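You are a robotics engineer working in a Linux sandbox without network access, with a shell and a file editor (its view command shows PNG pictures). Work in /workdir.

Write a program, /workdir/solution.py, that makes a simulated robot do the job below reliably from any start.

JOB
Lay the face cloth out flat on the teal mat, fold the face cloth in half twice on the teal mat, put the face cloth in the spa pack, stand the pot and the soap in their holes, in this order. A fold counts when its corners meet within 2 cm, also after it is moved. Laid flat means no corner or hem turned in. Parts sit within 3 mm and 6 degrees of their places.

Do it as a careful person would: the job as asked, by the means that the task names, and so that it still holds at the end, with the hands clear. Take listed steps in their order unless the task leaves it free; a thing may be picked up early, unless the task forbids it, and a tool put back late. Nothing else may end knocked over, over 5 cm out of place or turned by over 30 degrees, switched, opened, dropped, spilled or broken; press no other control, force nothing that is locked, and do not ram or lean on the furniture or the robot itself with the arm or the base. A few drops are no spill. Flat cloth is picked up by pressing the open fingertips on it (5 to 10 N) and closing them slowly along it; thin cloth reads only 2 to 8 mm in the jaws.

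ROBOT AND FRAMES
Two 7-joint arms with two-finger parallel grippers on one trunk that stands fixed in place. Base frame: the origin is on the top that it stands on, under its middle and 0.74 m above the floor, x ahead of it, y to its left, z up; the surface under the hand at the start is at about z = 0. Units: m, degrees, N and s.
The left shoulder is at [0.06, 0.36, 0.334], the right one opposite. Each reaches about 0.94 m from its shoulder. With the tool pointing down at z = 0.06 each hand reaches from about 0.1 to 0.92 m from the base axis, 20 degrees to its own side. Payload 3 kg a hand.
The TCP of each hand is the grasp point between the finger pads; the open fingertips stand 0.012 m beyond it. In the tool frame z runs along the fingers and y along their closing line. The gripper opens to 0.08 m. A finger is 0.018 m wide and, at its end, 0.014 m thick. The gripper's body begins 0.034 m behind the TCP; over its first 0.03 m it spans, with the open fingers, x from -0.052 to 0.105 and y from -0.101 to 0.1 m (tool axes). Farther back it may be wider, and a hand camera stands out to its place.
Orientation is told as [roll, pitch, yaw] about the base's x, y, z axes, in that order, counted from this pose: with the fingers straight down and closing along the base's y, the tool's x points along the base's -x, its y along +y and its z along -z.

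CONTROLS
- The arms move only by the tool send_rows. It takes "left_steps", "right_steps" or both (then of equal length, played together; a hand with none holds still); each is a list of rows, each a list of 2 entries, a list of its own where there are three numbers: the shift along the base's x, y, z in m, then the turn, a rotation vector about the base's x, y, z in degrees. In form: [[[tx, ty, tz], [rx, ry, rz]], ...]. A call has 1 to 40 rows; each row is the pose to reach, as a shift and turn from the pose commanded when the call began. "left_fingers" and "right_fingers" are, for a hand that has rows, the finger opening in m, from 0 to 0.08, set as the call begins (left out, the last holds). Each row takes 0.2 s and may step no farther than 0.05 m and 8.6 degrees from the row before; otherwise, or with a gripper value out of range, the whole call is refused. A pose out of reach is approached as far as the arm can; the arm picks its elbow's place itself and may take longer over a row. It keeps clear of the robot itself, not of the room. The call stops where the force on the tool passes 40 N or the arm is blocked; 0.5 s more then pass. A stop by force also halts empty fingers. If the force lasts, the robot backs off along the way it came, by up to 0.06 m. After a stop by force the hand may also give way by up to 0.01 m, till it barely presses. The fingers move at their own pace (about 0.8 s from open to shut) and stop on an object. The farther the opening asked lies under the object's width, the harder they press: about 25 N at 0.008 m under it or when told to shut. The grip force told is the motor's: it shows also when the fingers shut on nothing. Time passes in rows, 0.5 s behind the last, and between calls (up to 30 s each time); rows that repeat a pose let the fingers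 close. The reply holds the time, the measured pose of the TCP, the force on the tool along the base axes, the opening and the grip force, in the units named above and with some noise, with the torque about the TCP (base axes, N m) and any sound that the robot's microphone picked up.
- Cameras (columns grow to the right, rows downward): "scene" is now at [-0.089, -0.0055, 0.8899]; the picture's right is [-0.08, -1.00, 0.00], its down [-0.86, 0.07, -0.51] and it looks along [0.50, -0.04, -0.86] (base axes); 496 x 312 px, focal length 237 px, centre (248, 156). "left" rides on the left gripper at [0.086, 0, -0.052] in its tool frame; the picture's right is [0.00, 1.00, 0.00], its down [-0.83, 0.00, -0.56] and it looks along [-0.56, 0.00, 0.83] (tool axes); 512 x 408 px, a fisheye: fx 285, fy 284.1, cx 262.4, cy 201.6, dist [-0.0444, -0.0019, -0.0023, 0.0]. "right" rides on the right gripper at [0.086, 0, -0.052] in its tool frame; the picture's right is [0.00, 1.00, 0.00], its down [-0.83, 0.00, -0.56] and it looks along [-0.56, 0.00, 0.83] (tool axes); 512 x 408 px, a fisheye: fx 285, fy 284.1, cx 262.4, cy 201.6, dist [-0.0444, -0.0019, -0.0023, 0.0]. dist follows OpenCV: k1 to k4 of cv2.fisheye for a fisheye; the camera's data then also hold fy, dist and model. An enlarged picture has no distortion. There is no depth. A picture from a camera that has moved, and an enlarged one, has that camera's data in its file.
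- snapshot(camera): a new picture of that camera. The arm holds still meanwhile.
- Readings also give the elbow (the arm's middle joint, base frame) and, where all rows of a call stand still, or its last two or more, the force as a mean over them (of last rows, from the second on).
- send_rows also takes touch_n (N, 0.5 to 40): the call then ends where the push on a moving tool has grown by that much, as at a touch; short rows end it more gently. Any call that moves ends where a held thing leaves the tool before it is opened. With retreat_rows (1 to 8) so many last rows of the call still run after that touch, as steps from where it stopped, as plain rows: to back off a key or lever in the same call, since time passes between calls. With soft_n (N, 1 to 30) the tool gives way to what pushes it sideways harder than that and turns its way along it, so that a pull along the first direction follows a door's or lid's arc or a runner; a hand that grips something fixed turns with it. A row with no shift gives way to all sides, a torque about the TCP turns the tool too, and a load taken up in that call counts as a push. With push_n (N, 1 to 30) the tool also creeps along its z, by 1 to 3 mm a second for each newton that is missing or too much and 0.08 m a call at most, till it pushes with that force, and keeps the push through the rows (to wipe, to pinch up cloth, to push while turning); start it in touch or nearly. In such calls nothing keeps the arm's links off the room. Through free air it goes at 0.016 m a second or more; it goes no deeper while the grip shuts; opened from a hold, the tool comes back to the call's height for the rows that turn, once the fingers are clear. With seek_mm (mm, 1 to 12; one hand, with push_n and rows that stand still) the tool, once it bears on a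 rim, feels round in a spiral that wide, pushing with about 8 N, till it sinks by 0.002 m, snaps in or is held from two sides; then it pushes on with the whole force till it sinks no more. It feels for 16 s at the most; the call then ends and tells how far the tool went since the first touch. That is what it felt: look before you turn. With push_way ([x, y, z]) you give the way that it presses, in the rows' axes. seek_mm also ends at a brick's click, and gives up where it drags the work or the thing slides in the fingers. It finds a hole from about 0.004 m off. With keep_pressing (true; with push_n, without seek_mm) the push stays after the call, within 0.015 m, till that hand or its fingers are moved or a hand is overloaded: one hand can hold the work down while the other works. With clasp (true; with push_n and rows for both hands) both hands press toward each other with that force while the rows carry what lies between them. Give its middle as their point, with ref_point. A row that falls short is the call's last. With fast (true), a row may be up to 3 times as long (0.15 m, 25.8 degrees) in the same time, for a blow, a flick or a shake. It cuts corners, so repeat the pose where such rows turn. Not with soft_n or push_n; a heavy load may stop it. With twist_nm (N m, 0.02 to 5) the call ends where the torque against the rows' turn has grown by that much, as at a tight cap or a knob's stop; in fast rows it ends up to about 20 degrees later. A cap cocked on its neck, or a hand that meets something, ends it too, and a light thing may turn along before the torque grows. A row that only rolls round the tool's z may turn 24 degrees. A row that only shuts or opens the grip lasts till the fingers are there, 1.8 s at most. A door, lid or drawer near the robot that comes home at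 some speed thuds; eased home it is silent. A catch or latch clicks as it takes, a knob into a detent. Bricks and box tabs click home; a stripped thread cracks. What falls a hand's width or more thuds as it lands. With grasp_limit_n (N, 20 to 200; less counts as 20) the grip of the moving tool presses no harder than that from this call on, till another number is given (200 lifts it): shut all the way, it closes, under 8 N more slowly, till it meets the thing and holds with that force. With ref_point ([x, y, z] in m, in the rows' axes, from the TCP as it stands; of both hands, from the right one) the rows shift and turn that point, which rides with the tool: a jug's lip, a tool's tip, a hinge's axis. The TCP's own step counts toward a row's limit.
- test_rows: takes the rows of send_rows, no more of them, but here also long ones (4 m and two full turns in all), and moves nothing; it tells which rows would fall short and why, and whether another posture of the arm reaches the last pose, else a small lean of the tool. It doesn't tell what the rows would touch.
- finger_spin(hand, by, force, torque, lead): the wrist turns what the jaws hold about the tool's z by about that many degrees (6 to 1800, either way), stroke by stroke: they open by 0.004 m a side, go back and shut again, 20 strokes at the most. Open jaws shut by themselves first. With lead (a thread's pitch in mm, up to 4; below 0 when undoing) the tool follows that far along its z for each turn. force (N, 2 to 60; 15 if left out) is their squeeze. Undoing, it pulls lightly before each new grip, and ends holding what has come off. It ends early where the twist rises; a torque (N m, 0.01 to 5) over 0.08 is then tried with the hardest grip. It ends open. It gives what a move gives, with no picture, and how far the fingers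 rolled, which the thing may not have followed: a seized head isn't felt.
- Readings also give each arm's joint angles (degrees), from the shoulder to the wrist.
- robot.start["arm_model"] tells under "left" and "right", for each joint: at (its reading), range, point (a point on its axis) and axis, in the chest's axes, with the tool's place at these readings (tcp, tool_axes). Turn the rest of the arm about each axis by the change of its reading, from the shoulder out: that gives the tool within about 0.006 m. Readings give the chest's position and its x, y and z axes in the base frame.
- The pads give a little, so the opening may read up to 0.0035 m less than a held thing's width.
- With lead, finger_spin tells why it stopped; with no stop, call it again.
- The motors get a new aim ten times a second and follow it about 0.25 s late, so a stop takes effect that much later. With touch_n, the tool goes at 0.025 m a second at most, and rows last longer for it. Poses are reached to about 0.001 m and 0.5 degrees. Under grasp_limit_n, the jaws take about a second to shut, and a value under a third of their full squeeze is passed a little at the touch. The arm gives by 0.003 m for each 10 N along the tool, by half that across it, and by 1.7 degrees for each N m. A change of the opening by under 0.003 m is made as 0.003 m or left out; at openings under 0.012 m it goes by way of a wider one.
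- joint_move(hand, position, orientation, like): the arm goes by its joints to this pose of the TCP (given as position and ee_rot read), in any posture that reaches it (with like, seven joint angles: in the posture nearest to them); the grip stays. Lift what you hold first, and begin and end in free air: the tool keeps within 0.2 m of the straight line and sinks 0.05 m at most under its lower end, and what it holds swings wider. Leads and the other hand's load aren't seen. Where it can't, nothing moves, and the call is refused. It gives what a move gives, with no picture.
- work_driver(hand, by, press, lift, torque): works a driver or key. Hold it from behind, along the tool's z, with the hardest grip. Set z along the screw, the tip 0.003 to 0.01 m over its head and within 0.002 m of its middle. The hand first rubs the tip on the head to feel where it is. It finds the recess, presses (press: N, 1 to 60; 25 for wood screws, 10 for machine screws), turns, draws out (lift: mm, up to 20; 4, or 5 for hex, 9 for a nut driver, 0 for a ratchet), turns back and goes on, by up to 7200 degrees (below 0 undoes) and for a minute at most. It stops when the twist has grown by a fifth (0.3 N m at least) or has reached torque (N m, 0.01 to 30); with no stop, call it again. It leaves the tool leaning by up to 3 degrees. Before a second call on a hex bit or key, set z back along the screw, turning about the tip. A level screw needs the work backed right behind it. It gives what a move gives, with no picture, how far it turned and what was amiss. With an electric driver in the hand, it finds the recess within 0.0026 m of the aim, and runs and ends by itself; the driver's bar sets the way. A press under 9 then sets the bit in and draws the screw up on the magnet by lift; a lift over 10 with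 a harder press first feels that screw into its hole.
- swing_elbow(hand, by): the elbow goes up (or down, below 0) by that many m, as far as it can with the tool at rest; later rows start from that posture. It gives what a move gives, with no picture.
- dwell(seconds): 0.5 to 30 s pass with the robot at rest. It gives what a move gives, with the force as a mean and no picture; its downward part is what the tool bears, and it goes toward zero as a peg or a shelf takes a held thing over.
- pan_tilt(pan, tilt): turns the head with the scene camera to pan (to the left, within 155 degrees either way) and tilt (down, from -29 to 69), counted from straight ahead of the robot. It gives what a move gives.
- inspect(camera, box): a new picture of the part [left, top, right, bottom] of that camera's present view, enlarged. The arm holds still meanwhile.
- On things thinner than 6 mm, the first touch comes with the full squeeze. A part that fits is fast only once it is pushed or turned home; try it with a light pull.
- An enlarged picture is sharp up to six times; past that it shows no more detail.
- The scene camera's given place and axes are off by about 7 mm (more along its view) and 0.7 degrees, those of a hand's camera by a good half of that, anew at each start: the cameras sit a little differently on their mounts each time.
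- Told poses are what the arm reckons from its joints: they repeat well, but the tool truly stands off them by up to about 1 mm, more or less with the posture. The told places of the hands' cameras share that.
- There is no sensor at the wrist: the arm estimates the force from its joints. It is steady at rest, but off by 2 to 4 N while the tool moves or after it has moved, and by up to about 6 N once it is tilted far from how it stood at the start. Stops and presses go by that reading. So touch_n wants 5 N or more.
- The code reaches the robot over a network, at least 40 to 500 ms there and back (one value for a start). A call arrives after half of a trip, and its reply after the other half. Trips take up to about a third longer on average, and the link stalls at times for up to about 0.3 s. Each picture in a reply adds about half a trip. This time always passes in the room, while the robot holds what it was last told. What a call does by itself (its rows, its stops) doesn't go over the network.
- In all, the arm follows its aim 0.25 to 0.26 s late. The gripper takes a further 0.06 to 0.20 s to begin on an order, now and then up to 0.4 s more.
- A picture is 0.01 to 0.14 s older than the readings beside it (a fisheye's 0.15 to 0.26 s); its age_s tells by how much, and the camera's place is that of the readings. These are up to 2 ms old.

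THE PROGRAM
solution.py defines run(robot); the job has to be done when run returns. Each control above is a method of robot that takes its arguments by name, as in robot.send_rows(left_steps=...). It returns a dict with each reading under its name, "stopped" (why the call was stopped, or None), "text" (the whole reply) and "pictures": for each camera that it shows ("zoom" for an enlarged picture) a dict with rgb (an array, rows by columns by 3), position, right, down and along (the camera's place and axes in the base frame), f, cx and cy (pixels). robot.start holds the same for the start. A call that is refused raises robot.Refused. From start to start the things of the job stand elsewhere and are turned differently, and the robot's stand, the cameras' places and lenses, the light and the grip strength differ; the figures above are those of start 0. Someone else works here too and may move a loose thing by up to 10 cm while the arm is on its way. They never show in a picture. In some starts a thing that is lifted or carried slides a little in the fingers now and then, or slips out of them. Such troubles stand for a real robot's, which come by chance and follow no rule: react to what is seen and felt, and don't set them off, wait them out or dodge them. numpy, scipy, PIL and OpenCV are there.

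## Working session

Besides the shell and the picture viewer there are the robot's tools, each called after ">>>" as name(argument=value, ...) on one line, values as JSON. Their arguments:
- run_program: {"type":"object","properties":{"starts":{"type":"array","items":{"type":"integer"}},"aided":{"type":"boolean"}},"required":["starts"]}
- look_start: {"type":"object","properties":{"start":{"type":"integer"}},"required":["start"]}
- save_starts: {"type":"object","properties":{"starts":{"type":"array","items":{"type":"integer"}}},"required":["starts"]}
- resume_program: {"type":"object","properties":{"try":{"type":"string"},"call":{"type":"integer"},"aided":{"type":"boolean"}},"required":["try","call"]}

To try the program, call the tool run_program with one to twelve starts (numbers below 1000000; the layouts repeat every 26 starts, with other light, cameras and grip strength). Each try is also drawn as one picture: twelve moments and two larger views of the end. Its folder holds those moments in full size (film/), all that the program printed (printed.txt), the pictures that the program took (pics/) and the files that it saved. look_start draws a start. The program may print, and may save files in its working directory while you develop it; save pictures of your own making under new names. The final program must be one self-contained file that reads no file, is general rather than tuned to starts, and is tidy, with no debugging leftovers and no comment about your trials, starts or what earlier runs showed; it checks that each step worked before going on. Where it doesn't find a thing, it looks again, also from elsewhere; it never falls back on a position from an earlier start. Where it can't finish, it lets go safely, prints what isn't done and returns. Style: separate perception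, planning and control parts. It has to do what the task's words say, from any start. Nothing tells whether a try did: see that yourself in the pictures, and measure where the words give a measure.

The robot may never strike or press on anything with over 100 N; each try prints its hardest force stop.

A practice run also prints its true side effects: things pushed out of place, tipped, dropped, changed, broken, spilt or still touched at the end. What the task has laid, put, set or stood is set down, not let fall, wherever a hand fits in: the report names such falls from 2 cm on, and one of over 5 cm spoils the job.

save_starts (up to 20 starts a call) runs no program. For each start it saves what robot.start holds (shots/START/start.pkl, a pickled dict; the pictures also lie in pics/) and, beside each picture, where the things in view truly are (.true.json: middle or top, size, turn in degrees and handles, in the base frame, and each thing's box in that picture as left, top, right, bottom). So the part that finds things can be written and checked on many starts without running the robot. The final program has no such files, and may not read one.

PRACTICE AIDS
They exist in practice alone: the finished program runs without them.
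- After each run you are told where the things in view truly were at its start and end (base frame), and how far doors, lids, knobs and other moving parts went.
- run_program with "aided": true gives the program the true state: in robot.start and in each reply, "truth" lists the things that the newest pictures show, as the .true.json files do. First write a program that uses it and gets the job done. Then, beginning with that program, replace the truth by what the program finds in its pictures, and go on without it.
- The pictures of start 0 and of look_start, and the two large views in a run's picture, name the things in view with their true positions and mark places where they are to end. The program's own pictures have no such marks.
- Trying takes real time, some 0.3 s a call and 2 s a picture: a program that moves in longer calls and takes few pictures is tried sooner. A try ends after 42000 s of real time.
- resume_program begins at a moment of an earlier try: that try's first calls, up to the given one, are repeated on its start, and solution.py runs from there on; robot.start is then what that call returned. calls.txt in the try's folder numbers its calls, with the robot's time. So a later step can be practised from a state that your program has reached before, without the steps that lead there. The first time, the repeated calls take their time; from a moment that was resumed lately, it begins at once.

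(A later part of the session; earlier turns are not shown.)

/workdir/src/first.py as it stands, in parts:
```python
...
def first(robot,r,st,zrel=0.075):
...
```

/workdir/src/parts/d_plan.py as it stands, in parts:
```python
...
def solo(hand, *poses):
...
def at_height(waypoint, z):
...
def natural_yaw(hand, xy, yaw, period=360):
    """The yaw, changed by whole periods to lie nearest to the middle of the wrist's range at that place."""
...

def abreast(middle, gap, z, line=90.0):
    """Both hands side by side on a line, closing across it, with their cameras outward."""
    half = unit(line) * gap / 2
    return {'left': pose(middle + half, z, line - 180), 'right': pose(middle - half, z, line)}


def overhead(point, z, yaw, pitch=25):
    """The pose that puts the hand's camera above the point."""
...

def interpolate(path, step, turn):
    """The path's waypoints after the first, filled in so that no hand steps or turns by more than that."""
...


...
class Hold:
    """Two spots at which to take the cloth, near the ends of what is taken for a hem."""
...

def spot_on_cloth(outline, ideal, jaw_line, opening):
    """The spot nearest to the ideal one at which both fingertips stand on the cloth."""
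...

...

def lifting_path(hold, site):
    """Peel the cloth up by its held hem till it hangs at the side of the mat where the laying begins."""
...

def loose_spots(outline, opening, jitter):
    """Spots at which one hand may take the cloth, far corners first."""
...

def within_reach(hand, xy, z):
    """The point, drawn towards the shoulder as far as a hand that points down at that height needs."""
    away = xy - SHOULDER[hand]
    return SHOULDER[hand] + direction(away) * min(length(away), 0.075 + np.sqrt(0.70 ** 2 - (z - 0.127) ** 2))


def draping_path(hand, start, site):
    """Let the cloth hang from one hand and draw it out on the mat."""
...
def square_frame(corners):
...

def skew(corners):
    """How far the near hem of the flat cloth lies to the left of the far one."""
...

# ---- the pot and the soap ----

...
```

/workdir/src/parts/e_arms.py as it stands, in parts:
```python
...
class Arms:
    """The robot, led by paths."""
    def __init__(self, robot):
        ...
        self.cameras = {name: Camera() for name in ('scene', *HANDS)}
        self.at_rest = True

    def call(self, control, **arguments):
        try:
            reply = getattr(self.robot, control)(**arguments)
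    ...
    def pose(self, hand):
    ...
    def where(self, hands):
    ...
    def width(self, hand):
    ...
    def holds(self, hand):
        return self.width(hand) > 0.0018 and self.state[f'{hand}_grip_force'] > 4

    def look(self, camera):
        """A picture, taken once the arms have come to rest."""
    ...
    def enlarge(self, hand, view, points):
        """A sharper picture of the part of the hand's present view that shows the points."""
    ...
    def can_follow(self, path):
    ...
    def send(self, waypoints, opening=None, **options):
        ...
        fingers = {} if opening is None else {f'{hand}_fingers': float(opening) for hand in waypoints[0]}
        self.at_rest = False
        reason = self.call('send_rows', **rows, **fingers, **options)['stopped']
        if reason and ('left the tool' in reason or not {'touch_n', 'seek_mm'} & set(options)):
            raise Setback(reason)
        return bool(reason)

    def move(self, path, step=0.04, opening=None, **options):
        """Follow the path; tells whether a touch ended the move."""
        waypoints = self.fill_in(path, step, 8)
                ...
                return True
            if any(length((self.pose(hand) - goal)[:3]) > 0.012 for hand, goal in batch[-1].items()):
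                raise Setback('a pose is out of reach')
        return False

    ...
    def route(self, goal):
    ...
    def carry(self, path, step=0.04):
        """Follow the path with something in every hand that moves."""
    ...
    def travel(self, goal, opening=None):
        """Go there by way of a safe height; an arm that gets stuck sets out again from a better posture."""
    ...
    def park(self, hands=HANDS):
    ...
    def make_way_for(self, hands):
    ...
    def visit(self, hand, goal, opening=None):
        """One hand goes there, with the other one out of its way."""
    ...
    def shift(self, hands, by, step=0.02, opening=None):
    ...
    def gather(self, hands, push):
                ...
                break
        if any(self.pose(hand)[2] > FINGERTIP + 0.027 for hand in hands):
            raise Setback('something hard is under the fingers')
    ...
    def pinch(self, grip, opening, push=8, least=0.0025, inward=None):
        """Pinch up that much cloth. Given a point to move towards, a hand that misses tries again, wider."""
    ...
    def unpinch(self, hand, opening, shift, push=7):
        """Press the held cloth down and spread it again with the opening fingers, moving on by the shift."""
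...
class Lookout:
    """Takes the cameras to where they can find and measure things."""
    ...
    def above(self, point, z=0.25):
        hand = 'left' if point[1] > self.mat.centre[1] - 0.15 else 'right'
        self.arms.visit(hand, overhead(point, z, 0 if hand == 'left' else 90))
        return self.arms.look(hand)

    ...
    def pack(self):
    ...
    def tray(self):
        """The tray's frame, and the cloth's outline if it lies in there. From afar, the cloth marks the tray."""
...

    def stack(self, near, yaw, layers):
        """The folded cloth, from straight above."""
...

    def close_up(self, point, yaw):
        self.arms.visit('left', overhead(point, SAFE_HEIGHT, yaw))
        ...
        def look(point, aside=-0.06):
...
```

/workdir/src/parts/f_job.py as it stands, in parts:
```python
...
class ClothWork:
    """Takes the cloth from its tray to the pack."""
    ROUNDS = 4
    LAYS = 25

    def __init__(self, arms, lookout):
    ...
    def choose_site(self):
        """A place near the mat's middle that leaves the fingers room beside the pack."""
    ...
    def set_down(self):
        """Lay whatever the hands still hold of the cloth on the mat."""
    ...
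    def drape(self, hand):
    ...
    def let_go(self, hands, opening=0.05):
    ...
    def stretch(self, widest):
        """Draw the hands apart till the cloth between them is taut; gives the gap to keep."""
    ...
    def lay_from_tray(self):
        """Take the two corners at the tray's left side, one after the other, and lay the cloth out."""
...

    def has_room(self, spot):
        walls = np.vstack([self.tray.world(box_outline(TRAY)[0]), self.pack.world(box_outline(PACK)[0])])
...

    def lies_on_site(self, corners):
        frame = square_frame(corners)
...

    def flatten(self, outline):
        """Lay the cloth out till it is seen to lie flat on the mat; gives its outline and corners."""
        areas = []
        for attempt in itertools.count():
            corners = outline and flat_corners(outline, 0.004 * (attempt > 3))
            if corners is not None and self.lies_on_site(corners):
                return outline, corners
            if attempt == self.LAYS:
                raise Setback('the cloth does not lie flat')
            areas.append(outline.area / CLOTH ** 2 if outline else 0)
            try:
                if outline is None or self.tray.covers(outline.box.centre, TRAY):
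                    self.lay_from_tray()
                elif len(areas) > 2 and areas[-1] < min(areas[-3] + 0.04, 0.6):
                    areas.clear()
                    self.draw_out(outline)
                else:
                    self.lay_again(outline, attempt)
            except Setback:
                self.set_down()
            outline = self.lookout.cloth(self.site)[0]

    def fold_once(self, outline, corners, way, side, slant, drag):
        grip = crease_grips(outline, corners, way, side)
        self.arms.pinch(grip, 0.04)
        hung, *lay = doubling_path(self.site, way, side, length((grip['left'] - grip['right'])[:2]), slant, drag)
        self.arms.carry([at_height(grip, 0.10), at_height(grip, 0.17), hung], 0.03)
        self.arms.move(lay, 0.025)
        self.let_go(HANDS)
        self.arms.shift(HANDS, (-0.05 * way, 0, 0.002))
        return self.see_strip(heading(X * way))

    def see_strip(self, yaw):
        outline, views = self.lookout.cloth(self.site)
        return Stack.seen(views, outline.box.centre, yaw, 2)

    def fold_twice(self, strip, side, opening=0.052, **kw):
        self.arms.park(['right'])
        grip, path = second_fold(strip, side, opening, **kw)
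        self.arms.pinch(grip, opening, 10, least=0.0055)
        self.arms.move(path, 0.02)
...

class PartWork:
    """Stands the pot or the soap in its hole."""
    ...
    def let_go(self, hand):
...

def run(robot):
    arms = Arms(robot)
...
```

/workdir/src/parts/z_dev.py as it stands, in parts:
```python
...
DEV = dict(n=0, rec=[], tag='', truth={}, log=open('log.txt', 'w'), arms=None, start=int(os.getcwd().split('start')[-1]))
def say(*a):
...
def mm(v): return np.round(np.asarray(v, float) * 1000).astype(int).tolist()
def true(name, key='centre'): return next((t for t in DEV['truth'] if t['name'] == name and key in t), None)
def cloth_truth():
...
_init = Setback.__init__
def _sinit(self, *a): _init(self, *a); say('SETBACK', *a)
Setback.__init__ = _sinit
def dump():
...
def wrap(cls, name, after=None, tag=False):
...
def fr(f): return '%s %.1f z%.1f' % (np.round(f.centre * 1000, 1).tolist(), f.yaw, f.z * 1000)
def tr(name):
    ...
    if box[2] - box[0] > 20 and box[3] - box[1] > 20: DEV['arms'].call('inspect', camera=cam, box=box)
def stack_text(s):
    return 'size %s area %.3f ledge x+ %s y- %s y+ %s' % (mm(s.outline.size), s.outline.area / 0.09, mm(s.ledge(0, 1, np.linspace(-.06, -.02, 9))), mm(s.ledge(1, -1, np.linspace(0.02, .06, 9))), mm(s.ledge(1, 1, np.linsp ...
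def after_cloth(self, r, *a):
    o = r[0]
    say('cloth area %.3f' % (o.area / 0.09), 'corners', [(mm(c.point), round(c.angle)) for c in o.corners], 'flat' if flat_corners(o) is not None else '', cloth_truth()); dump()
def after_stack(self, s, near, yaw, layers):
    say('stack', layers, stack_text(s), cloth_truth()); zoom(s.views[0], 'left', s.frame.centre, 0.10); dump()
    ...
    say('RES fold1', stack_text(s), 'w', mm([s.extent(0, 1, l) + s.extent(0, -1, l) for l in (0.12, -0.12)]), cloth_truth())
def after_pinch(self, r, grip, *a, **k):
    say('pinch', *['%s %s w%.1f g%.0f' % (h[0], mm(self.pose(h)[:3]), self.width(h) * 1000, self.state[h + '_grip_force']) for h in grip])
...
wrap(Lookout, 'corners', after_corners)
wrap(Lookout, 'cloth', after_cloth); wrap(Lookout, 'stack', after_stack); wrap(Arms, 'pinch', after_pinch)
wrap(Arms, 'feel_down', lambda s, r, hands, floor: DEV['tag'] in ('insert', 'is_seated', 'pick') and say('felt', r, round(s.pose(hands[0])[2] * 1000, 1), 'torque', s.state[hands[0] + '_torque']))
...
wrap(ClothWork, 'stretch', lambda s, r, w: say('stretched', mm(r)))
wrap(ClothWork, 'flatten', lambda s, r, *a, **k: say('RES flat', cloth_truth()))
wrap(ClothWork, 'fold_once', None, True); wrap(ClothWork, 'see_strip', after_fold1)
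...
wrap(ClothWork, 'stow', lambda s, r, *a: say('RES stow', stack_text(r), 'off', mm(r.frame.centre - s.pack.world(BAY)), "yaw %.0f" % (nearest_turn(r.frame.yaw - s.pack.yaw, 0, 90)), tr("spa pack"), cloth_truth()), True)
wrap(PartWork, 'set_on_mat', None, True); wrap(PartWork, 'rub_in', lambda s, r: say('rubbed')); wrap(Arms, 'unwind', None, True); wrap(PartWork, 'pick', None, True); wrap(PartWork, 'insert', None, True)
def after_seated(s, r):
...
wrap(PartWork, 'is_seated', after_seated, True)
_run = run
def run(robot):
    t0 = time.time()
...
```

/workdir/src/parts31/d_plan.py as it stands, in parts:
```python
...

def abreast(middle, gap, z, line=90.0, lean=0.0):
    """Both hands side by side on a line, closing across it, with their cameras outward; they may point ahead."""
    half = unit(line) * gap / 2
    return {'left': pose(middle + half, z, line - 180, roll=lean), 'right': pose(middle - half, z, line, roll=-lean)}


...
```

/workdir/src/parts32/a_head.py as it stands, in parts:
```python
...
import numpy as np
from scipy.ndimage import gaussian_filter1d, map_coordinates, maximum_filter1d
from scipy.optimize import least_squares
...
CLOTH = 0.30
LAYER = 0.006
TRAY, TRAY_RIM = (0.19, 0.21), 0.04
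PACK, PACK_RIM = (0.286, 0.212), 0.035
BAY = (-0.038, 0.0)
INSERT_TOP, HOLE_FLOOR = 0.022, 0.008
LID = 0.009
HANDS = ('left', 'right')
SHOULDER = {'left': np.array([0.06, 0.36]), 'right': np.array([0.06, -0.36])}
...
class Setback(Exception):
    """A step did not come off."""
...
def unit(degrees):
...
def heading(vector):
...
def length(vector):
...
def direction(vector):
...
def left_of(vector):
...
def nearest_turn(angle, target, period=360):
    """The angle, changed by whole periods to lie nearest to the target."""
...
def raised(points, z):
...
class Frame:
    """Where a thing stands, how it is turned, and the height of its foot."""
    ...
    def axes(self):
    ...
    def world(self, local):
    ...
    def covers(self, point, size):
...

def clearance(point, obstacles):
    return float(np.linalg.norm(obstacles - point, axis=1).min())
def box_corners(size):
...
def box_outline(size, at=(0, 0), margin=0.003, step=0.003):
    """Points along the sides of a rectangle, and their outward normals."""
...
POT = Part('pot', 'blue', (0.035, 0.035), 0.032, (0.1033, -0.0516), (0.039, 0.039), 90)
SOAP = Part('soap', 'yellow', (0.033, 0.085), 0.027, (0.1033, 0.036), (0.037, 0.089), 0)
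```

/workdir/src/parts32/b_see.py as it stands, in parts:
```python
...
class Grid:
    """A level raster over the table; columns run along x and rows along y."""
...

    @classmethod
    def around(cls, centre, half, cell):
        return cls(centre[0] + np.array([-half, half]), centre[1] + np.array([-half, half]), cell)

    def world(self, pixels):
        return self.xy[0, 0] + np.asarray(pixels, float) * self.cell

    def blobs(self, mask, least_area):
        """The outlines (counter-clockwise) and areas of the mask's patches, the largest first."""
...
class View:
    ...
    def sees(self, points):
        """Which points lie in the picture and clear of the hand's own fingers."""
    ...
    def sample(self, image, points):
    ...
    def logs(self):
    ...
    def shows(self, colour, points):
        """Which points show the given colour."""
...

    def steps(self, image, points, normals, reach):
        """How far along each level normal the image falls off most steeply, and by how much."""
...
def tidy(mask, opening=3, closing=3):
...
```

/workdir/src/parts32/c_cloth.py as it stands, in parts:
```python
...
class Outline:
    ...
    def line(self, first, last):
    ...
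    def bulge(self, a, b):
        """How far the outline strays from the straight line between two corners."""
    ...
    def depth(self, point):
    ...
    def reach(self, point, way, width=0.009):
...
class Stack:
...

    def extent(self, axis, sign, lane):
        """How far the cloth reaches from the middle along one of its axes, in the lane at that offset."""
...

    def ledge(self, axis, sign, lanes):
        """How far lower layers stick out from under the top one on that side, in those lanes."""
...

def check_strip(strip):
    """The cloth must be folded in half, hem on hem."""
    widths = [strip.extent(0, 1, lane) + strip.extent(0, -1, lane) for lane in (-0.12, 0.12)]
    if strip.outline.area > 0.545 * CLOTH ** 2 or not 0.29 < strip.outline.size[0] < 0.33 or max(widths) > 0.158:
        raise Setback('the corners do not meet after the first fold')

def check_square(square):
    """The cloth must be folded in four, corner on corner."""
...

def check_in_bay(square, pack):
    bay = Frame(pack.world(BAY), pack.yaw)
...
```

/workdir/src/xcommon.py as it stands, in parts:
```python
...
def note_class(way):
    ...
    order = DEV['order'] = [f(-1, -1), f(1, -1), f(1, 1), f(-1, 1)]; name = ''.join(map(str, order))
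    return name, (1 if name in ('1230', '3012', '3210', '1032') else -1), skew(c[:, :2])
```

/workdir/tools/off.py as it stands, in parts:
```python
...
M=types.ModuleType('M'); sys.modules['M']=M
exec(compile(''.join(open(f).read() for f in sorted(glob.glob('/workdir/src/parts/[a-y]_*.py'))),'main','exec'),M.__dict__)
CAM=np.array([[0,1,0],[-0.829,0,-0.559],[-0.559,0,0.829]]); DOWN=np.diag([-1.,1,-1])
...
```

```bash
cd /workdir; cp -r src/parts src/parts35; python3 - <<'EOF'
import re
def edit(f, *pairs):
    p='src/parts/'+f; s=open(p).read()
    for a,b in pairs:
        if isinstance(a,tuple):
            i=s.index(a[0]); j=s.index(a[1],i) if a[1] else len(s); s=s[:i]+b+s[j:]
        else:
            assert s.count(a)==1,(f,a,s.count(a)); s=s.replace(a,b)
    open(p,'w').write(s)

edit('a_head.py',
 ("from scipy.ndimage import gaussian_filter1d, map_coordinates, maximum_filter1d","from scipy.ndimage import gaussian_filter1d, gaussian_gradient_magnitude, map_coordinates, maximum_filter1d"),
 ("BAY = (-0.038, 0.0)\n","BAY, BAY_FLOOR = (-0.038, 0.0), 0.004\n"),
 ("def clearance(point, obstacles):", "def outermost(points, degrees):\n    return points[np.argmax(points @ unit(degrees))]\n\n\ndef clearance(point, obstacles):"))

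edit('b_see.py',
 ("    def steps(self, image, points, normals, reach):", '''    def edges(self, raster, blur):
        """How steeply the brightness changes over a raster of points."""
        return gaussian_gradient_magnitude(self.sample(self.logs[..., 1], raster), blur) * self.sees(raster)

    def steps(self, image, points, normals, reach):'''))

edit('c_cloth.py',
 (("    @classmethod\n    def seen","    def extent"), '''    @classmethod
    def seen(cls, views, near, yaw, top):
        outline = find_cloth(views, top - LAYER / 2, Grid.around(near, 0.24, 0.001))
        if outline is None:
            raise Setback('the folded cloth is not where it was left')
        return cls(outline, Frame(outline.box.centre, nearest_turn(outline.box.yaw, yaw, 90)), views, top)

'''),
 (("    def ledge(","def check_strip"), '''    def is_curled(self):
        """Whether an edge runs across the middle of the top face."""
        middle = raised(self.frame.world(Grid.around(np.zeros(2), 0.048, 0.0005).xy), self.top)
        return np.percentile(self.views[0].edges(middle, 1.5), 99) > 0.033


def corner_gap(square, side, views):
    """How far apart the cloth's four corners lie, from sharp views of them of which the first is from above.

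    The top corner is that of the top face, and the next two make the silhouette.
    The lowest is out of sight, and is taken to lie as far in as the folds' thickness draws it.
    """
    grid = Grid((-0.055, 0.015), (-0.055, 0.015), 0.00025)
    plane = Frame(square.frame.world(square.tip(side)), square.frame.yaw).world(grid.xy * (1, side))
    edges = np.max([view.edges(raised(plane, square.top), 1.2) for view in views], 0)
    faces = grid.blobs(tidy(edges < 0.021, 9, 1), 0.02 ** 2)
    cloth = grid.blobs(tidy(views[0].shows('pink', raised(plane, square.top - 0.011)), 5, 5), 0.02 ** 2)
    if not faces or not cloth:
        return np.inf
    top_face = min((face for face, _ in faces), key=lambda face: face.sum(1).min())
    second, third = outermost(cloth[0][0], 25), outermost(cloth[0][0], 65)
    corners = (second - (0.010, 0.004), second, third, outermost(top_face, 45) + 0.0012)
    return max(length(a - b) for a, b in itertools.combinations(corners, 2))


'''),
 (("def check_square","def check_in_bay"), ''),
 ("    if strip.outline.area > 0.545 * CLOTH ** 2 or not 0.29 < strip.outline.size[0] < 0.33 or max(widths) > 0.158:","    if strip.outline.area > 0.545 * CLOTH ** 2 or not 0.295 < strip.outline.size[0] < 0.325 or max(widths) > 0.158:"))

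edit('d_plan.py',
 ('''def abreast(middle, gap, z, line=90.0):
    """Both hands side by side on a line, closing across it, with their cameras outward."""
    half = unit(line) * gap / 2
    return {'left': pose(middle + half, z, line - 180), 'right': pose(middle - half, z, line)}
''','''def abreast(middle, gap, z, line=90.0, lean=0.0):
    """Both hands side by side on a line, closing across it, with their cameras outward."""
    half = unit(line) * gap / 2
    return {'left': pose(middle + half, z, line - 180, roll=lean), 'right': pose(middle - half, z, line, roll=-lean)}
'''),
 ("def interpolate(path, step, turn):", '''def within_reach(hand, xy, z):
    """The point, drawn towards the shoulder as far as a hand that points down at that height needs."""
    away = xy - SHOULDER[hand]
    return SHOULDER[hand] + direction(away) * min(length(away), 0.075 + np.sqrt(0.70 ** 2 - (z - 0.127) ** 2))


def interpolate(path, step, turn):'''),
 (("def spot_on_cloth","def lifting_path"), '''def spot_on_cloth(outline, ideal, jaw_line, opening, walls):
    """The spot nearest to the ideal one at which both fingertips stand on the cloth, clear of the walls."""
    jaws = Frame(np.zeros(2), heading(jaw_line))
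    tips, fingers = jaws.world(box_corners((opening, 0.018))), np.outer((1, 0, -1), jaws.axes[0]) * (opening / 2 + 0.007)

    def has_room(spot):
        return all(clearance(spot + finger, walls) > 0.022 for finger in fingers)

    for spot in sorted(Grid.around(ideal, 0.05, 0.002).xy.reshape(-1, 2), key=lambda spot: length(spot - ideal)):
        if all(outline.depth(spot + tip) > 0.001 for tip in tips) and has_room(spot):
            return spot
    return ideal if has_room(ideal) else None


def holds(outline, opening, walls, avoid, jitter):
    """Ways to take the cloth by two corners, those most like the ends of one hem first."""
    rated = []
    for a, b in itertools.permutations(outline.corners, 2):
        span = b.point - a.point
        inward = left_of(direction(span))
        if not 0.19 < length(span) < 0.37 or (outline.box.centre - a.point) @ inward < 0:
            continue
        flaw = (abs(a.angle - 88) + abs(b.angle - 88)) / 25 + abs(length(span) - CLOTH) / 0.02
        flaw += min(outline.bulge(a, b) / 0.015, 3)
        cost = flaw + 2 * abs(direction(span)[0]) + jitter()
        cost += 1.5 * sum(length(corner.point - spot) < 0.06 for corner in (a, b) for spot in avoid)
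        rated.append((cost, flaw, a.point, b.point, inward))
    for _, flaw, a, b, inward in sorted(rated, key=lambda entry: entry[0]):
        along, inset = direction(b - a) * 0.016, inward * (0.003 + opening / 2)
        spots = [spot_on_cloth(outline, ideal, inward, opening, walls) for ideal in (a + along + inset, b - along + inset)]
        if all(spot is not None for spot in spots) and length(spots[0] - spots[1]) > 0.185:
            yield Hold(*sorted(spots, key=heading, reverse=True), inward, flaw < 2)


'''),
 (("def loose_spots","def draping_path"), '''def loose_spots(outline, opening, walls, jitter):
    """Spots at which one hand may take the cloth, far corners first, each with its jaw line."""
    middle = outline.box.centre
    tips = sorted((corner.point for corner in outline.corners), key=lambda point: -point[0] - jitter())
    ideals = [(tip + direction(middle - tip) * (0.015 + opening / 2), direction(middle - tip)) for tip in tips]
    for ideal, jaw_line in ideals + [(middle, X), (middle, Y)]:
        spot = spot_on_cloth(outline, ideal, jaw_line, opening, walls)
        if spot is not None:
            yield spot, jaw_line


'''),
 (("def skew(","# ---- the pot and the soap"), '''def turning_side(corners):
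    """Which end of the strip to turn over: the one at which the cloth's own skew leaves the lower layer longer."""
    left, right = (corners[np.argsort(-side * corners[:, 1])[:2]] for side in (1, -1))
    along = direction(left.sum(0) - right.sum(0))
    skew = np.mean([np.sign(b[0] - a[0]) * (a - b) @ along for a, b in (left, right)])
    return 1 if skew > -0.0025 else -1


def first_fold(outline, corners, site, bias, lean, drag):
    """Lift the cloth by the middles of its side hems and lay it down double, with its hems towards the robot.

    The lower layer goes round the outside of the bend, so the grips and the hands' lean give it a little more.
    """
    frame = square_frame(corners)
    local = frame.local(corners)
    spots = []
    for side in (1, -1):
        middle = frame.world(local[local[:, 1] * side > 0].mean(0) - (bias, side * 0.018))
        out = frame.axes[1] * side
        spots.append(middle - out * max(0.012 - outline.reach(middle, out), 0))
    grip, gap = Hold(*spots, X, True).waypoint, length(spots[0] - spots[1])
    stations = ((0.165 + drag, 0.173, lean), (0.14 + drag * 0.8, 0.148, lean), (0.07, 0.078, min(lean, 40)), (0.03, 0.041, 0), (0, 0.026, 0))
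    hung, *lay = [abreast(site + X * (0.06 - behind), gap, z, lean=-tilt) for behind, z, tilt in stations]
    return grip, [at_height(grip, 0.10), at_height(grip, 0.17), hung], lay


def second_fold(strip, side, opening):
    """Take both layers at that end of the strip and turn them over onto its other end."""
    inset = 0.0045 + opening / 2
    start = strip.frame.world(strip.tip(side) - (0.06, side * inset))
    end = strip.frame.world(strip.tip(-side) + (-0.054, side * (inset + opening / 2 + 0.019)))
    arc = ((0, 0), (0.03, 0.04), (0.25, 0.09), (0.5, 0.11), (0.75, 0.095), (0.95, 0.06), (1, 0.045))
    yaw = nearest_turn(strip.frame.yaw, 0, 180)
    grip, *path = solo('left', *[pose(start + (end - start) * share, z, yaw) for share, z in arc])
    return grip, path


def smoothing_path(square, side):
    """Open fingers stroke the turned half towards its end, which may have curled back."""
    yaw = nearest_turn(square.frame.yaw + 90, -90, 180)
    start, end = (square.frame.world(square.tip(-side) + (-0.04, side * back)) for back in (0.10, 0.01))
    return solo('left', pose(start, 0.07, yaw), pose(start, 0.036, yaw), pose(end, 0.036, yaw), pose(end, 0.075, yaw))


def stowing_grip(square, side):
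    """Take all layers beside the second crease, which is on that side, and peel them off the mat."""
    frame = square.frame
    start, yaw = frame.world((0.02, side * (square.extent(1, side, 0) - 0.038))), frame.yaw - 90 * (1 + side)
    stations = ((0, 0), (0.01, 0.06), (0.06, 0.12), (0.06, 0.175))
    grip, *peel = solo('left', *[pose(start - frame.axes[1] * side * back, z, yaw) for back, z in stations])
    return grip, peel


def bay_frame(pack):
    return Frame(pack.world(BAY), nearest_turn(pack.yaw, 0, 90))


def stowing_path(bay, side, lean):
    """Draw the hanging cloth in over the bay's far wall; the lean lets its top layer out."""
    low = min(lean, 25)
    stations = ((0.138, 0.175, 0), (0.14, 0.133, lean), (0.094, 0.11, lean), (0.049, 0.085, (lean + low) / 2), (0.005, 0.068, low),
                (-0.02, 0.056, low), (-0.025, 0.04, 0), (-0.027, 0.033, 0))
    return solo('left', *[pose(bay.world((x, side * 0.01)), z, bay.yaw - 90, roll=-tilt) for x, z, tilt in stations])


'''))

edit('e_arms.py',
 ("        self.at_rest = True\n\n    def call","        self.at_rest = True\n        self.shut = dict.fromkeys(HANDS, False)\n\n    def call"),
 ("        return self.width(hand) > 0.0018 and self.state[f'{hand}_grip_force'] > 4","        return self.shut[hand] and self.width(hand) > 0.0018"),
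 ("""        self.at_rest = False
        reason = self.call('send_rows', **rows, **fingers, **options)['stopped']
""","""        self.at_rest = False
        reason = self.call('send_rows', **rows, **fingers, **options)['stopped']
        if opening is not None:
            self.shut.update(dict.fromkeys(waypoints[0], opening == 0))
"""),
 ('''        """Follow the path; tells whether a touch ended the move."""''','''        """Follow the path, closely where it ends near the table; tells whether a touch ended the move."""'''),
 ("""            if any(length((self.pose(hand) - goal)[:3]) > 0.012 for hand, goal in batch[-1].items()):
                raise Setback('a pose is out of reach')
""","""            for hand, goal in batch[-1].items():
                if length((self.pose(hand) - goal)[:3]) > (0.012 if goal[2] < 0.14 else 0.04):
                    raise Setback('a pose is out of reach')
"""),
 ("FINGERTIP + 0.027 for","FINGERTIP + 0.031 for"),
 ("""        self.arms.visit(hand, overhead(point, z, 0 if hand == 'left' else 90))
""","""        x, y, z, yaw, pitch, _ = overhead(point, z, 0 if hand == 'left' else 90)
        self.arms.visit(hand, pose(within_reach(hand, np.array([x, y]), z), z, yaw, pitch))
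"""),
 (("    def stack(self","    def close_up"), '''    def strip(self, near):
        """The cloth folded once, with its hems towards the robot."""
        outline, views = self.cloth(near)
        return Stack.seen(views, outline.box.centre, 180, 2 * LAYER - 0.001)

    def square(self, guess):
        """The cloth folded twice, from straight above."""
        near = guess.centre
        for _ in range(3):
            self.arms.visit('left', overhead(near + X * 0.01, 0.19, -170, 20))
            square = Stack.seen([self.arms.look('left')], near, guess.yaw, guess.z + 4 * LAYER - 0.001)
            if length(square.frame.centre - near) < 0.04:
                return square
            near = square.frame.centre
        raise Setback('the folded cloth is not where it was left')

    def corners(self, square, side):
        """Sharp views of the square's corner on that side: from above, then from outside."""
        frame, outward, views = square.frame, np.array([1, side]), []
        patch = raised(frame.world(square.tip(side) - outward * 0.02 + box_corners((0.08, 0.08))), square.top / 2)
        for lean in ((0, 0), (0.06, 0.06), (0.085, -0.02), (-0.02, 0.085)):
            place = frame.world(square.tip(side) + outward * (np.array(lean) - 0.005))
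            self.arms.visit('left', overhead(place, 0.15, -90, 20))
            views.append(self.arms.enlarge('left', self.arms.look('left'), patch))
        return views

'''))

edit('f_job.py',
 ("    ROUNDS = 4\n    LAYS = 25\n","    LAYS = 20\n    GAPS = (0.018, 0.018, 0.0185, 0.019, 0.0195, 0.023)\n"),
 (("    def has_room","    def lies_on_site"), '''    def walls(self):
        return np.vstack([self.tray.world(box_outline(TRAY)[0]), self.pack.world(box_outline(PACK)[0])])

    def lay_again(self, outline, attempt, opening=0.036):
        """Take the cloth by what looks like a hem and lay it anew; failing that, draw it out by one corner."""
        arms = self.arms
        options = holds(outline, opening, self.walls(), self.last_held, lambda: self.chance.uniform(0, 0.3 * attempt))
        for hold in itertools.islice(options, 4 if outline.size[0] > 0.2 else 0):
            if arms.can_follow(arms.route(at_height(hold.waypoint, 0.02)) + lifting_path(hold, self.site)):
                self.last_held = [hold.left, hold.right]
                arms.pinch(hold.waypoint, opening, inward=outline.box.centre)
                hold = replace(hold, left=arms.pose('left')[:2], right=arms.pose('right')[:2])
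                arms.carry(lifting_path(hold, self.site))
                gap = length(hold.left - hold.right) if hold.is_hem else self.stretch(0.31)
                self.lay(hold.laying_way, gap, 0.003 + opening / 2, 0.05)
                return
        self.draw_out(outline)

    def draw_out(self, outline, opening=0.036):
        for spot, jaw_line in loose_spots(outline, opening, self.walls(), lambda: self.chance.uniform(0, 0.15)):
            hand = 'left' if spot[1] > self.site[1] - 0.12 else 'right'
            grip = {hand: pose(spot, 0.02, natural_yaw(hand, spot, heading(jaw_line) - 90, 180))}
            self.arms.make_way_for([hand])
            if self.arms.can_follow(self.arms.route(grip)):
                self.arms.pinch(grip, opening, inward=outline.box.centre)
                self.drape(hand)
                return
        raise Setback('the cloth lies out of reach')

'''),
 (("    def flatten(","class PartWork"), '''    def flatten(self, outline):
        """Lay the cloth out till it is seen to lie flat on the mat; gives its outline and corners."""
        areas = []
        for attempt in itertools.count():
            corners = outline and flat_corners(outline, 0.004 * (attempt > 3))
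            if corners is not None and self.lies_on_site(corners):
                return outline, corners
            if attempt == self.LAYS:
                raise Setback('the cloth does not lie flat')
            areas.append(outline.area / CLOTH ** 2 if outline else 0)
            try:
                if outline is None or self.tray.covers(outline.box.centre, TRAY):
                    self.lay_from_tray()
                elif has_stalled(areas):
                    areas.clear()
                    self.draw_out(outline)
                else:
                    self.lay_again(outline, attempt)
            except Setback:
                self.set_down()
            outline = self.lookout.cloth(self.site)[0]

    def fold_once(self, outline, corners, bias=0.0035, lean=35, drag=0.07):
        grip, lift, lay = first_fold(outline, corners, self.site, bias, lean, drag)
        self.arms.pinch(grip, 0.04)
        self.arms.carry(lift, 0.03)
        self.arms.move(lay, 0.025)
        self.let_go(HANDS)
        self.arms.shift(HANDS, (0.05, 0, 0.002))

    def fold_twice(self, side):
        """Check the first fold and make the second; gives the frame in which the square should then lie."""
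        for opening in (0.052, 0.06):
            strip = self.lookout.strip(self.site)
            check_strip(strip)
            self.arms.park(['right'])
            grip, path = second_fold(strip, side, opening)
            try:
                self.arms.pinch(grip, opening, 10, least=0.0055)
            except Setback:
                continue
            self.arms.move(path, 0.02)
            self.let_go(['left'], opening + 0.018)
            return Frame(strip.frame.world((0, -side * 0.085)), strip.frame.yaw)
        raise Setback('the fingers do not catch both layers of the strip')

    def corners_meet(self, square, side, gap):
        return square.outline.size[0] < 0.19 and corner_gap(square, -side, self.lookout.corners(square, -side)) < gap

    def smooth(self, square, side):
        above, down, along, up = smoothing_path(square, side)
        self.arms.travel(above, 0.04)
        self.arms.move([down], 0.012)
        self.arms.move([along], 0.005)
        self.arms.move([up])

    def settle(self, place, side, gap):
        """Stroke the square smooth till its corners are seen to meet; gives its frame."""
        for strokes_left in (2, 1, 0):
            square = self.lookout.square(place)
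            place = square.frame
            if not square.is_curled() and self.corners_meet(square, side, gap):
                return place
            if square.outline.size[0] > 0.19 or not strokes_left:
                break
            self.smooth(square, side)
        raise Setback('the corners do not meet after the second fold')

    def stow(self, place, side, lean=25):
        """Take the square into the pack; gives the frame in which it should then lie."""
        self.pack = self.lookout.pack()
        bay = bay_frame(self.pack)
        grip, peel = stowing_grip(self.lookout.square(place), side)
        over, *draw = stowing_path(bay, side, lean)
        self.arms.pinch(grip, 0.08, 12, least=0.012)
        self.arms.carry([*peel, over], 0.035)
        self.arms.move(draw, 0.015)
        self.arms.unpinch('left', 0.06, -0.012 * bay.axes[0])
        return Frame(bay.centre, bay.yaw + side * 90, BAY_FLOOR)

    def check_stowed(self, place, side, gap):
        self.pack = self.lookout.pack()
        square = self.lookout.square(place)
        check_in_bay(square, self.pack)
        if not self.corners_meet(square, side, gap):
            raise Setback('the corners do not meet in the pack')

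    def carry_out(self):
        """Flatten, fold, fold and stow; whatever comes out badly sends the cloth back to the first step.

        Each round allows the corners a slightly wider gap, as it is seen, than the one before.
        """
        self.choose_site()
        trouble = None
        for gap in self.GAPS:
            outline, corners = self.flatten(trouble and self.lookout.cloth(self.site)[0])
            side = turning_side(corners)
            try:
                self.fold_once(outline, corners)
                place = self.settle(self.fold_twice(side), side, gap)
                self.check_stowed(self.stow(place, side), side, gap)
                return
            except Setback as setback:
                trouble = setback
                self.set_down()
        raise trouble


'''),
 (("def run(robot):",None), '''def work_through(*steps):
    """Do the steps in their order; where one fails, stop and tell what is left undone."""
    for index, (name, step) in enumerate(steps):
        try:
            step()
        except Exception as trouble:
            print(f'Not done: {name} ({trouble})', *(f'Not done: {later}' for later, _ in steps[index + 1:]), sep='\\n')
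            return


def run(robot):
    arms = Arms(robot)
    lookout = Lookout(arms)
    cloth = ClothWork(arms, lookout)
    work_through(('find the mat', lookout.survey),
                 ('lay out, fold and stow the cloth', cloth.carry_out),
                 ('stand the pot in its hole', PartWork(arms, lookout, POT).carry_out),
                 ('stand the soap in its hole', PartWork(arms, lookout, SOAP).carry_out))
    work_through(('put the tray back', cloth.restore_tray))
    work_through(('take the hands clear', arms.park))
'''))
edit('d_plan.py',
 ("def lifting_path(hold, site):", '''def has_stalled(areas):
    """Whether the last few lays, by the share of the cloth that showed before each, have brought no gain."""
    back = 3 if areas[-1] < 0.6 else 5
    return len(areas) >= back and areas[-1] < min(areas[-back] + 0.04, 0.85)


def lifting_path(hold, site):'''))
EOF
grep -n "within_reach" src/parts/*.py; sed -n '/^def check_strip/,$p' src/parts/c_cloth.py
```

```text
src/parts/d_plan.py:49:def within_reach(hand, xy, z):
src/parts/d_plan.py:198:    return solo(hand, pose(within_reach(hand, start[:2], 0.26), max(start[2], 0.26), start[3]),
src/parts/d_plan.py:199:                *[pose(within_reach(hand, xy, z), z, yaw) for xy, z in stations])
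src/parts/e_arms.py:209:        self.arms.visit(hand, pose(within_reach(hand, np.array([x, y]), z), z, yaw, pitch))
def check_strip(strip):
    """The cloth must be folded in half, hem on hem."""
    widths = [strip.extent(0, 1, lane) + strip.extent(0, -1, lane) for lane in (-0.12, 0.12)]
    if strip.outline.area > 0.545 * CLOTH ** 2 or not 0.295 < strip.outline.size[0] < 0.325 or max(widths) > 0.158:
        raise Setback('the corners do not meet after the first fold')


def check_in_bay(square, pack):
    bay = Frame(pack.world(BAY), pack.yaw)
    if np.abs(bay.local(square.outline.points)).max() > 0.11:
        raise Setback('the cloth does not lie within the bay')
```

```bash
cd /workdir; python3 - <<'EOF'
p='src/parts/z_dev.py'; s=open(p).read()
i=s.index("def stack_text"); j=s.index("def after_cloth")
s=s[:i]+"def stack_text(s): return 'size %s area %.3f at %s' % (mm(s.outline.size), s.outline.area / 0.09, fr(s.frame))\n"+s[j:]
i=s.index("def after_stack"); j=s.index("def after_pinch")
s=s[:i]+'''def after_square(self, s, guess):
    say('stack', 5 if guess.z else 4, stack_text(s), 'CURLED' if s.is_curled() else '', cloth_truth())
    if true('face cloth'): log_square('pack' if guess.z else 'mat', s.frame, DEV['side'])
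    dump()
def after_strip(self, s, *a):
    say('RES fold1', stack_text(s), 'w', mm([s.extent(0, 1, l) + s.extent(0, -1, l) for l in (0.12, -0.12)]), cloth_truth())
    if true('face cloth'): log_strip('final', s.frame, DEV['side'])
'''+s[j:]
s=s.replace("wrap(Lookout, 'stack', after_stack)","wrap(Lookout, 'square', after_square); wrap(Lookout, 'strip', after_strip)")
i=s.index("wrap(ClothWork, 'flatten'"); j=s.index("wrap(PartWork, 'set_on_mat'")
s=s[:i]+'''def after_flat(s, r, *a):
    say('RES flat', cloth_truth()); side = DEV['side'] = turning_side(r[1])
    if true('face cloth'):
        name, best = note_class(-1); DEV['layers'] = DEV['order'][::side]; say('CLASS', name, 'side', side, 'best', best)
wrap(ClothWork, 'flatten', after_flat)
for _n in ('fold_once', 'fold_twice', 'smooth', 'stow'): wrap(ClothWork, _n, None, True)
wrap(ClothWork, 'check_stowed', lambda s, r, *a: say('RES ACCEPTED', tr('spa pack')))
_gap = corner_gap
def corner_gap(*a):
    g = _gap(*a); say('GAP %.1f' % (g * 1000)); return g
'''+s[j:]
s=s.replace("_run = run\n",open('src/xcommon.py').read().replace(", skew(c[:, :2])","")+"_run = run\n")
s=s.replace("def _sinit(self, *a)","_print = print\ndef print(*a, **k): _print(*a, **k); say('PRINT', *a); e = traceback.format_exc(); 'Setback' in e.split('\\n')[-2] or say('ERROR', e)\ndef _sinit(self, *a)")
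open(p,'w').write(s)
EOF
cat > src/x36.py <<'EOF'


# ---- experiment 36 ----
DEV['round'] = 0
class Late(Exception): pass
_fold_once, _stow, _check, _again, _part = ClothWork.fold_once, ClothWork.stow, ClothWork.check_stowed, Lookout.cloth, PartWork.carry_out
def fold_once(self, outline, corners):
    DEV['round'] += 1; v = ((0.0035, 35, 0.07), (0.0035, 52, 0.05))[(DEV['start'] + DEV['round']) % 2]; say('VAR fold1', v)
    return _fold_once(self, outline, corners, *v)
def stow(self, place, side):
    lean = (25, 40)[(DEV['start'] // 2 + DEV['round']) % 2]; say('VAR stow', lean)
    return _stow(self, place, side, lean)
def check(self, *a):
    _check(self, *a)
    if self.arms.state['t'] < 380: raise Setback('forced redo')
def cloth(self, near):
    if self.arms.state['t'] > 720 and DEV['tag'] != 'fold_twice': raise Late('out of time')
    return _again(self, near)
def part(self):
    if self.arms.state['t'] > 800: raise Late('out of time')
    _part(self)
ClothWork.fold_once, ClothWork.stow, ClothWork.check_stowed, Lookout.cloth, PartWork.carry_out = fold_once, stow, check, cloth, part
EOF
tools/build.sh src/parts/z_dev.py src/x36.py; time python3 tools/dry.py 183; cut -c1-170 /tmp/dry_start183/log.txt | head -120
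```

```text
1877 solution.py
Not done: lay out, fold and stow the cloth (the cloth does not lie flat)
Not done: stand the pot in its hole
Not done: stand the soap in its hole
   0    0.0 >> survey
  13    7.9 mat [500.1, -10.0] 0.0 z0.0 None
  18   18.1 pack [567.0, 345.1] 90.0 z0.0 
  18   18.1 >> lay_from_tray
  23   23.5 tray [292.0, -282.0] 90.0 z0.0 True 
  32   36.5 gather l [215, -236, 15] w4.0 g20
  32   36.5 pinch l [215, -236, 15] w4.0 g20
  34   38.6 carried l w4.0 g20
  41   48.5 gather r [363, -236, 15] w4.0 g20
  41   48.5 pinch r [363, -236, 15] w4.0 g20
  42   49.8 carried r w4.0 g20
  43   53.3 carried l w4.0 g20 r w4.0 g20
  44   55.2 stretched 286
  45   56.3 carried l w4.0 g20 r w4.0 g20
  51   62.6 cloth area 0.756 corners [([614, -155], 88), ([614, 144], 91), ([386, 144], 89), ([386, -155], 88)]  TRUE open 1.00 top 20 sides [300, 300, 300, 300] mid [500
  51   62.6 >> lay_again
  56   68.4 gather l [407, 128, 15] w4.0 g20 r [407, -139, 15] w4.0 g20
  56   68.4 pinch l [407, 128, 15] w4.0 g20 r [407, -139, 15] w4.0 g20
  57   71.9 carried l w4.0 g20 r w4.0 g20
  58   72.8 carried l w4.0 g20 r w4.0 g20
  64   79.3 cloth area 0.983 corners [([358, -159], 91), ([653, -149], 92), ([643, 149], 93), ([346, 139], 90)] flat TRUE open 1.00 top 20 sides [300, 300, 300, 300] mid 
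  64   79.3 RES flat TRUE open 1.00 top 20 sides [300, 300, 300, 300] mid [500, -5]
  64   79.3 CLASS 2301 side 1 best -1
  64   79.3 VAR fold1 (0.0035, 35, 0.07)
  64   79.3 >> fold_once
  68   85.1 gather l [492, 126, 15] w4.0 g20 r [501, -136, 15] w4.0 g20
  68   85.1 pinch l [492, 126, 15] w4.0 g20 r [501, -136, 15] w4.0 g20
  69   88.2 carried l w4.0 g20 r w4.0 g20
  72   94.1 >> fold_twice
  76   96.2 cloth area 0.496 corners [([589, -157], 88), ([589, 146], 92), ([441, 145], 91), ([442, -156], 90)]  TRUE open 0.50 top 20 c0-c3 [0, -300, 0] c1-c2 [0, -300, 
  76   96.2 RES fold1 size [304, 147] area 0.493 at [515.5, -5.0] 180.0 z0.0 w [146, 146] TRUE open 0.50 top 20 c0-c3 [0, -300, 0] c1-c2 [0, -300, 0]
  76   96.2 STR final                  2301 top 20 side 1 bottom [-80, 2] moving [-10, 2] still [-10, 2]
  81  105.9 gather l [502, -127, 15] w9.0 g20
  81  105.9 pinch l [502, -127, 15] w9.0 g20
  89  118.1 stack 4 size [159, 154] area 0.272 at [515.0, -80.0] 180.0 z0.0  TRUE open 0.28 top 20 x [-5, 5, 5, -5] y [5, 5, -15, 5] z [5, 5, 5, 5] SPREAD 22
  89  118.1 LAY mat     top 20 at [-70, -70] x [-10, 0, 0, -10] u [-20, 0, 0, 0] z [5, 5, 5, 5] S 22
 105  124.5 GAP 11.2
 105  124.5 VAR stow 25
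 105  124.5 >> stow
 108  127.6 pack [567.1, 345.0] 90.0 z0.0 
 111  132.7 stack 4 size [160, 154] area 0.271 at [515.0, -80.0] 180.0 z0.0  TRUE open 0.28 top 20 x [-5, 5, 5, -5] y [5, 5, -15, 5] z [5, 5, 5, 5] SPREAD 22
 111  132.7 LAY mat     top 20 at [-70, -70] x [-10, 0, 0, -10] u [-20, 0, 0, 0] z [5, 5, 5, 5] S 22
 115  142.3 gather l [495, -122, 15] w16.0 g20
 115  142.3 pinch l [495, -122, 15] w16.0 g20
 116  147.0 carried l w16.0 g20
 123  159.9 pack [567.1, 345.0] 90.0 z0.0 
 126  165.0 stack 5 size [158, 153] area 0.268 at [567.6, 307.0] 90.0 z0.0  TRUE open 0.28 top 20 x [-5, 5, 5, -5] y [5, 5, -15, 5] z [5, 5, 5, 5] SPREAD 22
 126  165.0 LAY pack    top 20 at [-70, 69] x [-20, 0, 0, 0] u [10, 0, 0, 10] z [5, 5, 5, 5] S 22
 142  171.4 GAP 10.8
 142  171.4 RES ACCEPTED 
 142  171.4 SETBACK forced redo
 151  180.1 cloth area 0.300 corners [([486, 222], 86), ([648, 223], 89), ([648, 390], 93), ([486, 390], 90)]  TRUE open 0.28 top 20 x [-5, 5, 5, -5] y [5, 5, -15, 5] z [
 151  180.1 >> lay_again
 151  180.1 >> draw_out
 156  189.1 gather l [625, 247, 15] w9.0 g20
 156  189.1 pinch l [625, 247, 15] w9.0 g20
 156  189.1 >> drape
 157  193.8 carried l w9.0 g20
 168  206.9 cloth area 0.300 corners [([486, 222], 86), ([648, 223], 89), ([648, 390], 93), ([486, 390], 90)]  TRUE open 0.28 top 20 x [-5, 5, 5, -5] y [5, 5, -15, 5] z [
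 168  206.9 >> lay_again
 168  206.9 >> draw_out
 173  215.9 gather l [625, 247, 15] w9.0 g20
 173  215.9 pinch l [625, 247, 15] w9.0 g20
 173  215.9 >> drape
 174  220.6 carried l w9.0 g20
 185  233.7 cloth area 0.300 corners [([486, 222], 86), ([648, 223], 89), ([648, 390], 93), ([486, 390], 90)]  TRUE open 0.28 top 20 x [-5, 5, 5, -5] y [5, 5, -15, 5] z [
 185  233.7 >> draw_out
 190  240.3 gather l [625, 366, 15] w9.0 g20
 190  240.3 pinch l [625, 366, 15] w9.0 g20
 190  240.3 >> drape
 191  245.6 carried l w9.0 g20
 202  258.7 cloth area 0.300 corners [([486, 222], 86), ([648, 223], 89), ([648, 390], 93), ([486, 390], 90)]  TRUE open 0.28 top 20 x [-5, 5, 5, -5] y [5, 5, -15, 5] z [
 202  258.7 >> lay_again
 202  258.7 >> draw_out
 207  267.7 gather l [625, 247, 15] w9.0 g20
 207  267.7 pinch l [625, 247, 15] w9.0 g20
 207  267.7 >> drape
 208  272.4 carried l w9.0 g20
 219  285.5 cloth area 0.300 corners [([486, 222], 86), ([648, 223], 89), ([648, 390], 93), ([486, 390], 90)]  TRUE open 0.28 top 20 x [-5, 5, 5, -5] y [5, 5, -15, 5] z [
 219  285.5 >> lay_again
 219  285.5 >> draw_out
 224  292.1 gather l [625, 366, 15] w9.0 g20
 224  292.1 pinch l [625, 366, 15] w9.0 g20
 224  292.1 >> drape
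 225  297.4 carried l w9.0 g20
 236  310.5 cloth area 0.300 corners [([486, 222], 86), ([648, 223], 89), ([648, 390], 93), ([486, 390], 90)]  TRUE open 0.28 top 20 x [-5, 5, 5, -5] y [5, 5, -15, 5] z [
 236  310.5 >> draw_out
 241  317.1 gather l [625, 366, 15] w9.0 g20
 241  317.1 pinch l [625, 366, 15] w9.0 g20
 241  317.1 >> drape
 242  322.4 carried l w9.0 g20
 253  335.5 cloth area 0.300 corners [([486, 222], 86), ([648, 223], 89), ([648, 390], 93), ([486, 390], 90)]  TRUE open 0.28 top 20 x [-5, 5, 5, -5] y [5, 5, -15, 5] z [
 253  335.5 >> lay_again
 253  335.5 >> draw_out
 258  342.1 gather l [625, 366, 15] w9.0 g20
 258  342.1 pinch l [625, 366, 15] w9.0 g20
 258  342.1 >> drape
 259  347.4 carried l w9.0 g20
 270  360.5 cloth area 0.300 corners [([486, 222], 86), ([648, 223], 89), ([648, 390], 93), ([486, 390], 90)]  TRUE open 0.28 top 20 x [-5, 5, 5, -5] y [5, 5, -15, 5] z [
 270  360.5 >> lay_again
 270  360.5 >> draw_out
 275  369.5 gather l [625, 247, 15] w9.0 g20
 275  369.5 pinch l [625, 247, 15] w9.0 g20
 275  369.5 >> drape
 276  374.2 carried l w9.0 g20
 287  387.3 cloth area 0.300 corners [([486, 222], 86), ([648, 223], 89), ([648, 390], 93), ([486, 390], 90)]  TRUE open 0.28 top 20 x [-5, 5, 5, -5] y [5, 5, -15, 5] z [
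 287  387.3 >> draw_out
 292  393.9 gather l [625, 366, 15] w9.0 g20
 292  393.9 pinch l [625, 366, 15] w9.0 g20
 292  393.9 >> drape
 293  399.2 carried l w9.0 g20
 304  412.3 cloth area 0.300 corners [([486, 222], 86), ([648, 223], 89), ([648, 390], 93), ([486, 390], 90)]  TRUE open 0.28 top 20 x [-5, 5, 5, -5] y [5, 5, -15, 5] z [
 304  412.3 >> lay_again
 304  412.3 >> draw_out
 309  418.9 gather l [625, 366, 15] w9.0 g20
 309  418.9 pinch l [625, 366, 15] w9.0 g20
 309  418.9 >> drape
 310  424.2 carried l w9.0 g20
 321  437.3 cloth area 0.300 corners [([486, 222], 86), ([648, 223], 89), ([648, 390], 93), ([486, 390], 90)]  TRUE open 0.28 top 20 x [-5, 5, 5, -5] y [5, 5, -15, 5] z [
 321  437.3 >> lay_againdry ok 426 702

real	0m48.444s
user	0m45.947s
sys	0m1.381s
```

```bash
cd /workdir; cat > src/xp.py <<'EOF'


def run(robot):
    A = Arms(robot); k = DEV['start'] % 3
    site = np.array([0.5, (-0.005, -0.06, -0.12)[k]]); c = site + box_corners((0.3, 0.3))
    class O:
        def reach(self, *a): return 0.018
    up = lambda path, dz: [{h: p + (0, 0, dz, 0, 0, 0) for h, p in w.items()} for w in path]
    for lean, drag in ((52, 0.05), (35, 0.07)):
        grip, lift, lay = first_fold(O(), c, site, 0.0035, lean, drag)
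        A.travel(at_height(grip, 0.10)); say('test', lean, A.can_follow(lift + lay))
        if lean == 52:
            A.move(lift, 0.03); say('hung', A.where(HANDS), A.state['left_joint angles'], A.state['right_joint angles']); A.call('snapshot', camera='scene')
    A.park(['right']); bay = Frame(np.array([(0.55, 0.58, 0.58)[k], (0.41, 0.31, 0.21)[k]]), (0, 8, -8)[k])
    path = stowing_path(bay, 1, 40); A.travel(path[0]); say('stow', A.can_follow(path[1:]), A.can_follow(stowing_path(bay, 1, 25)[1:]))
    A.move(up(path[1:2], 0.03)); A.call('snapshot', camera='scene')
EOF
tools/build.sh src/parts/z_dev.py src/xp.py
```

```text
1871 solution.py
```

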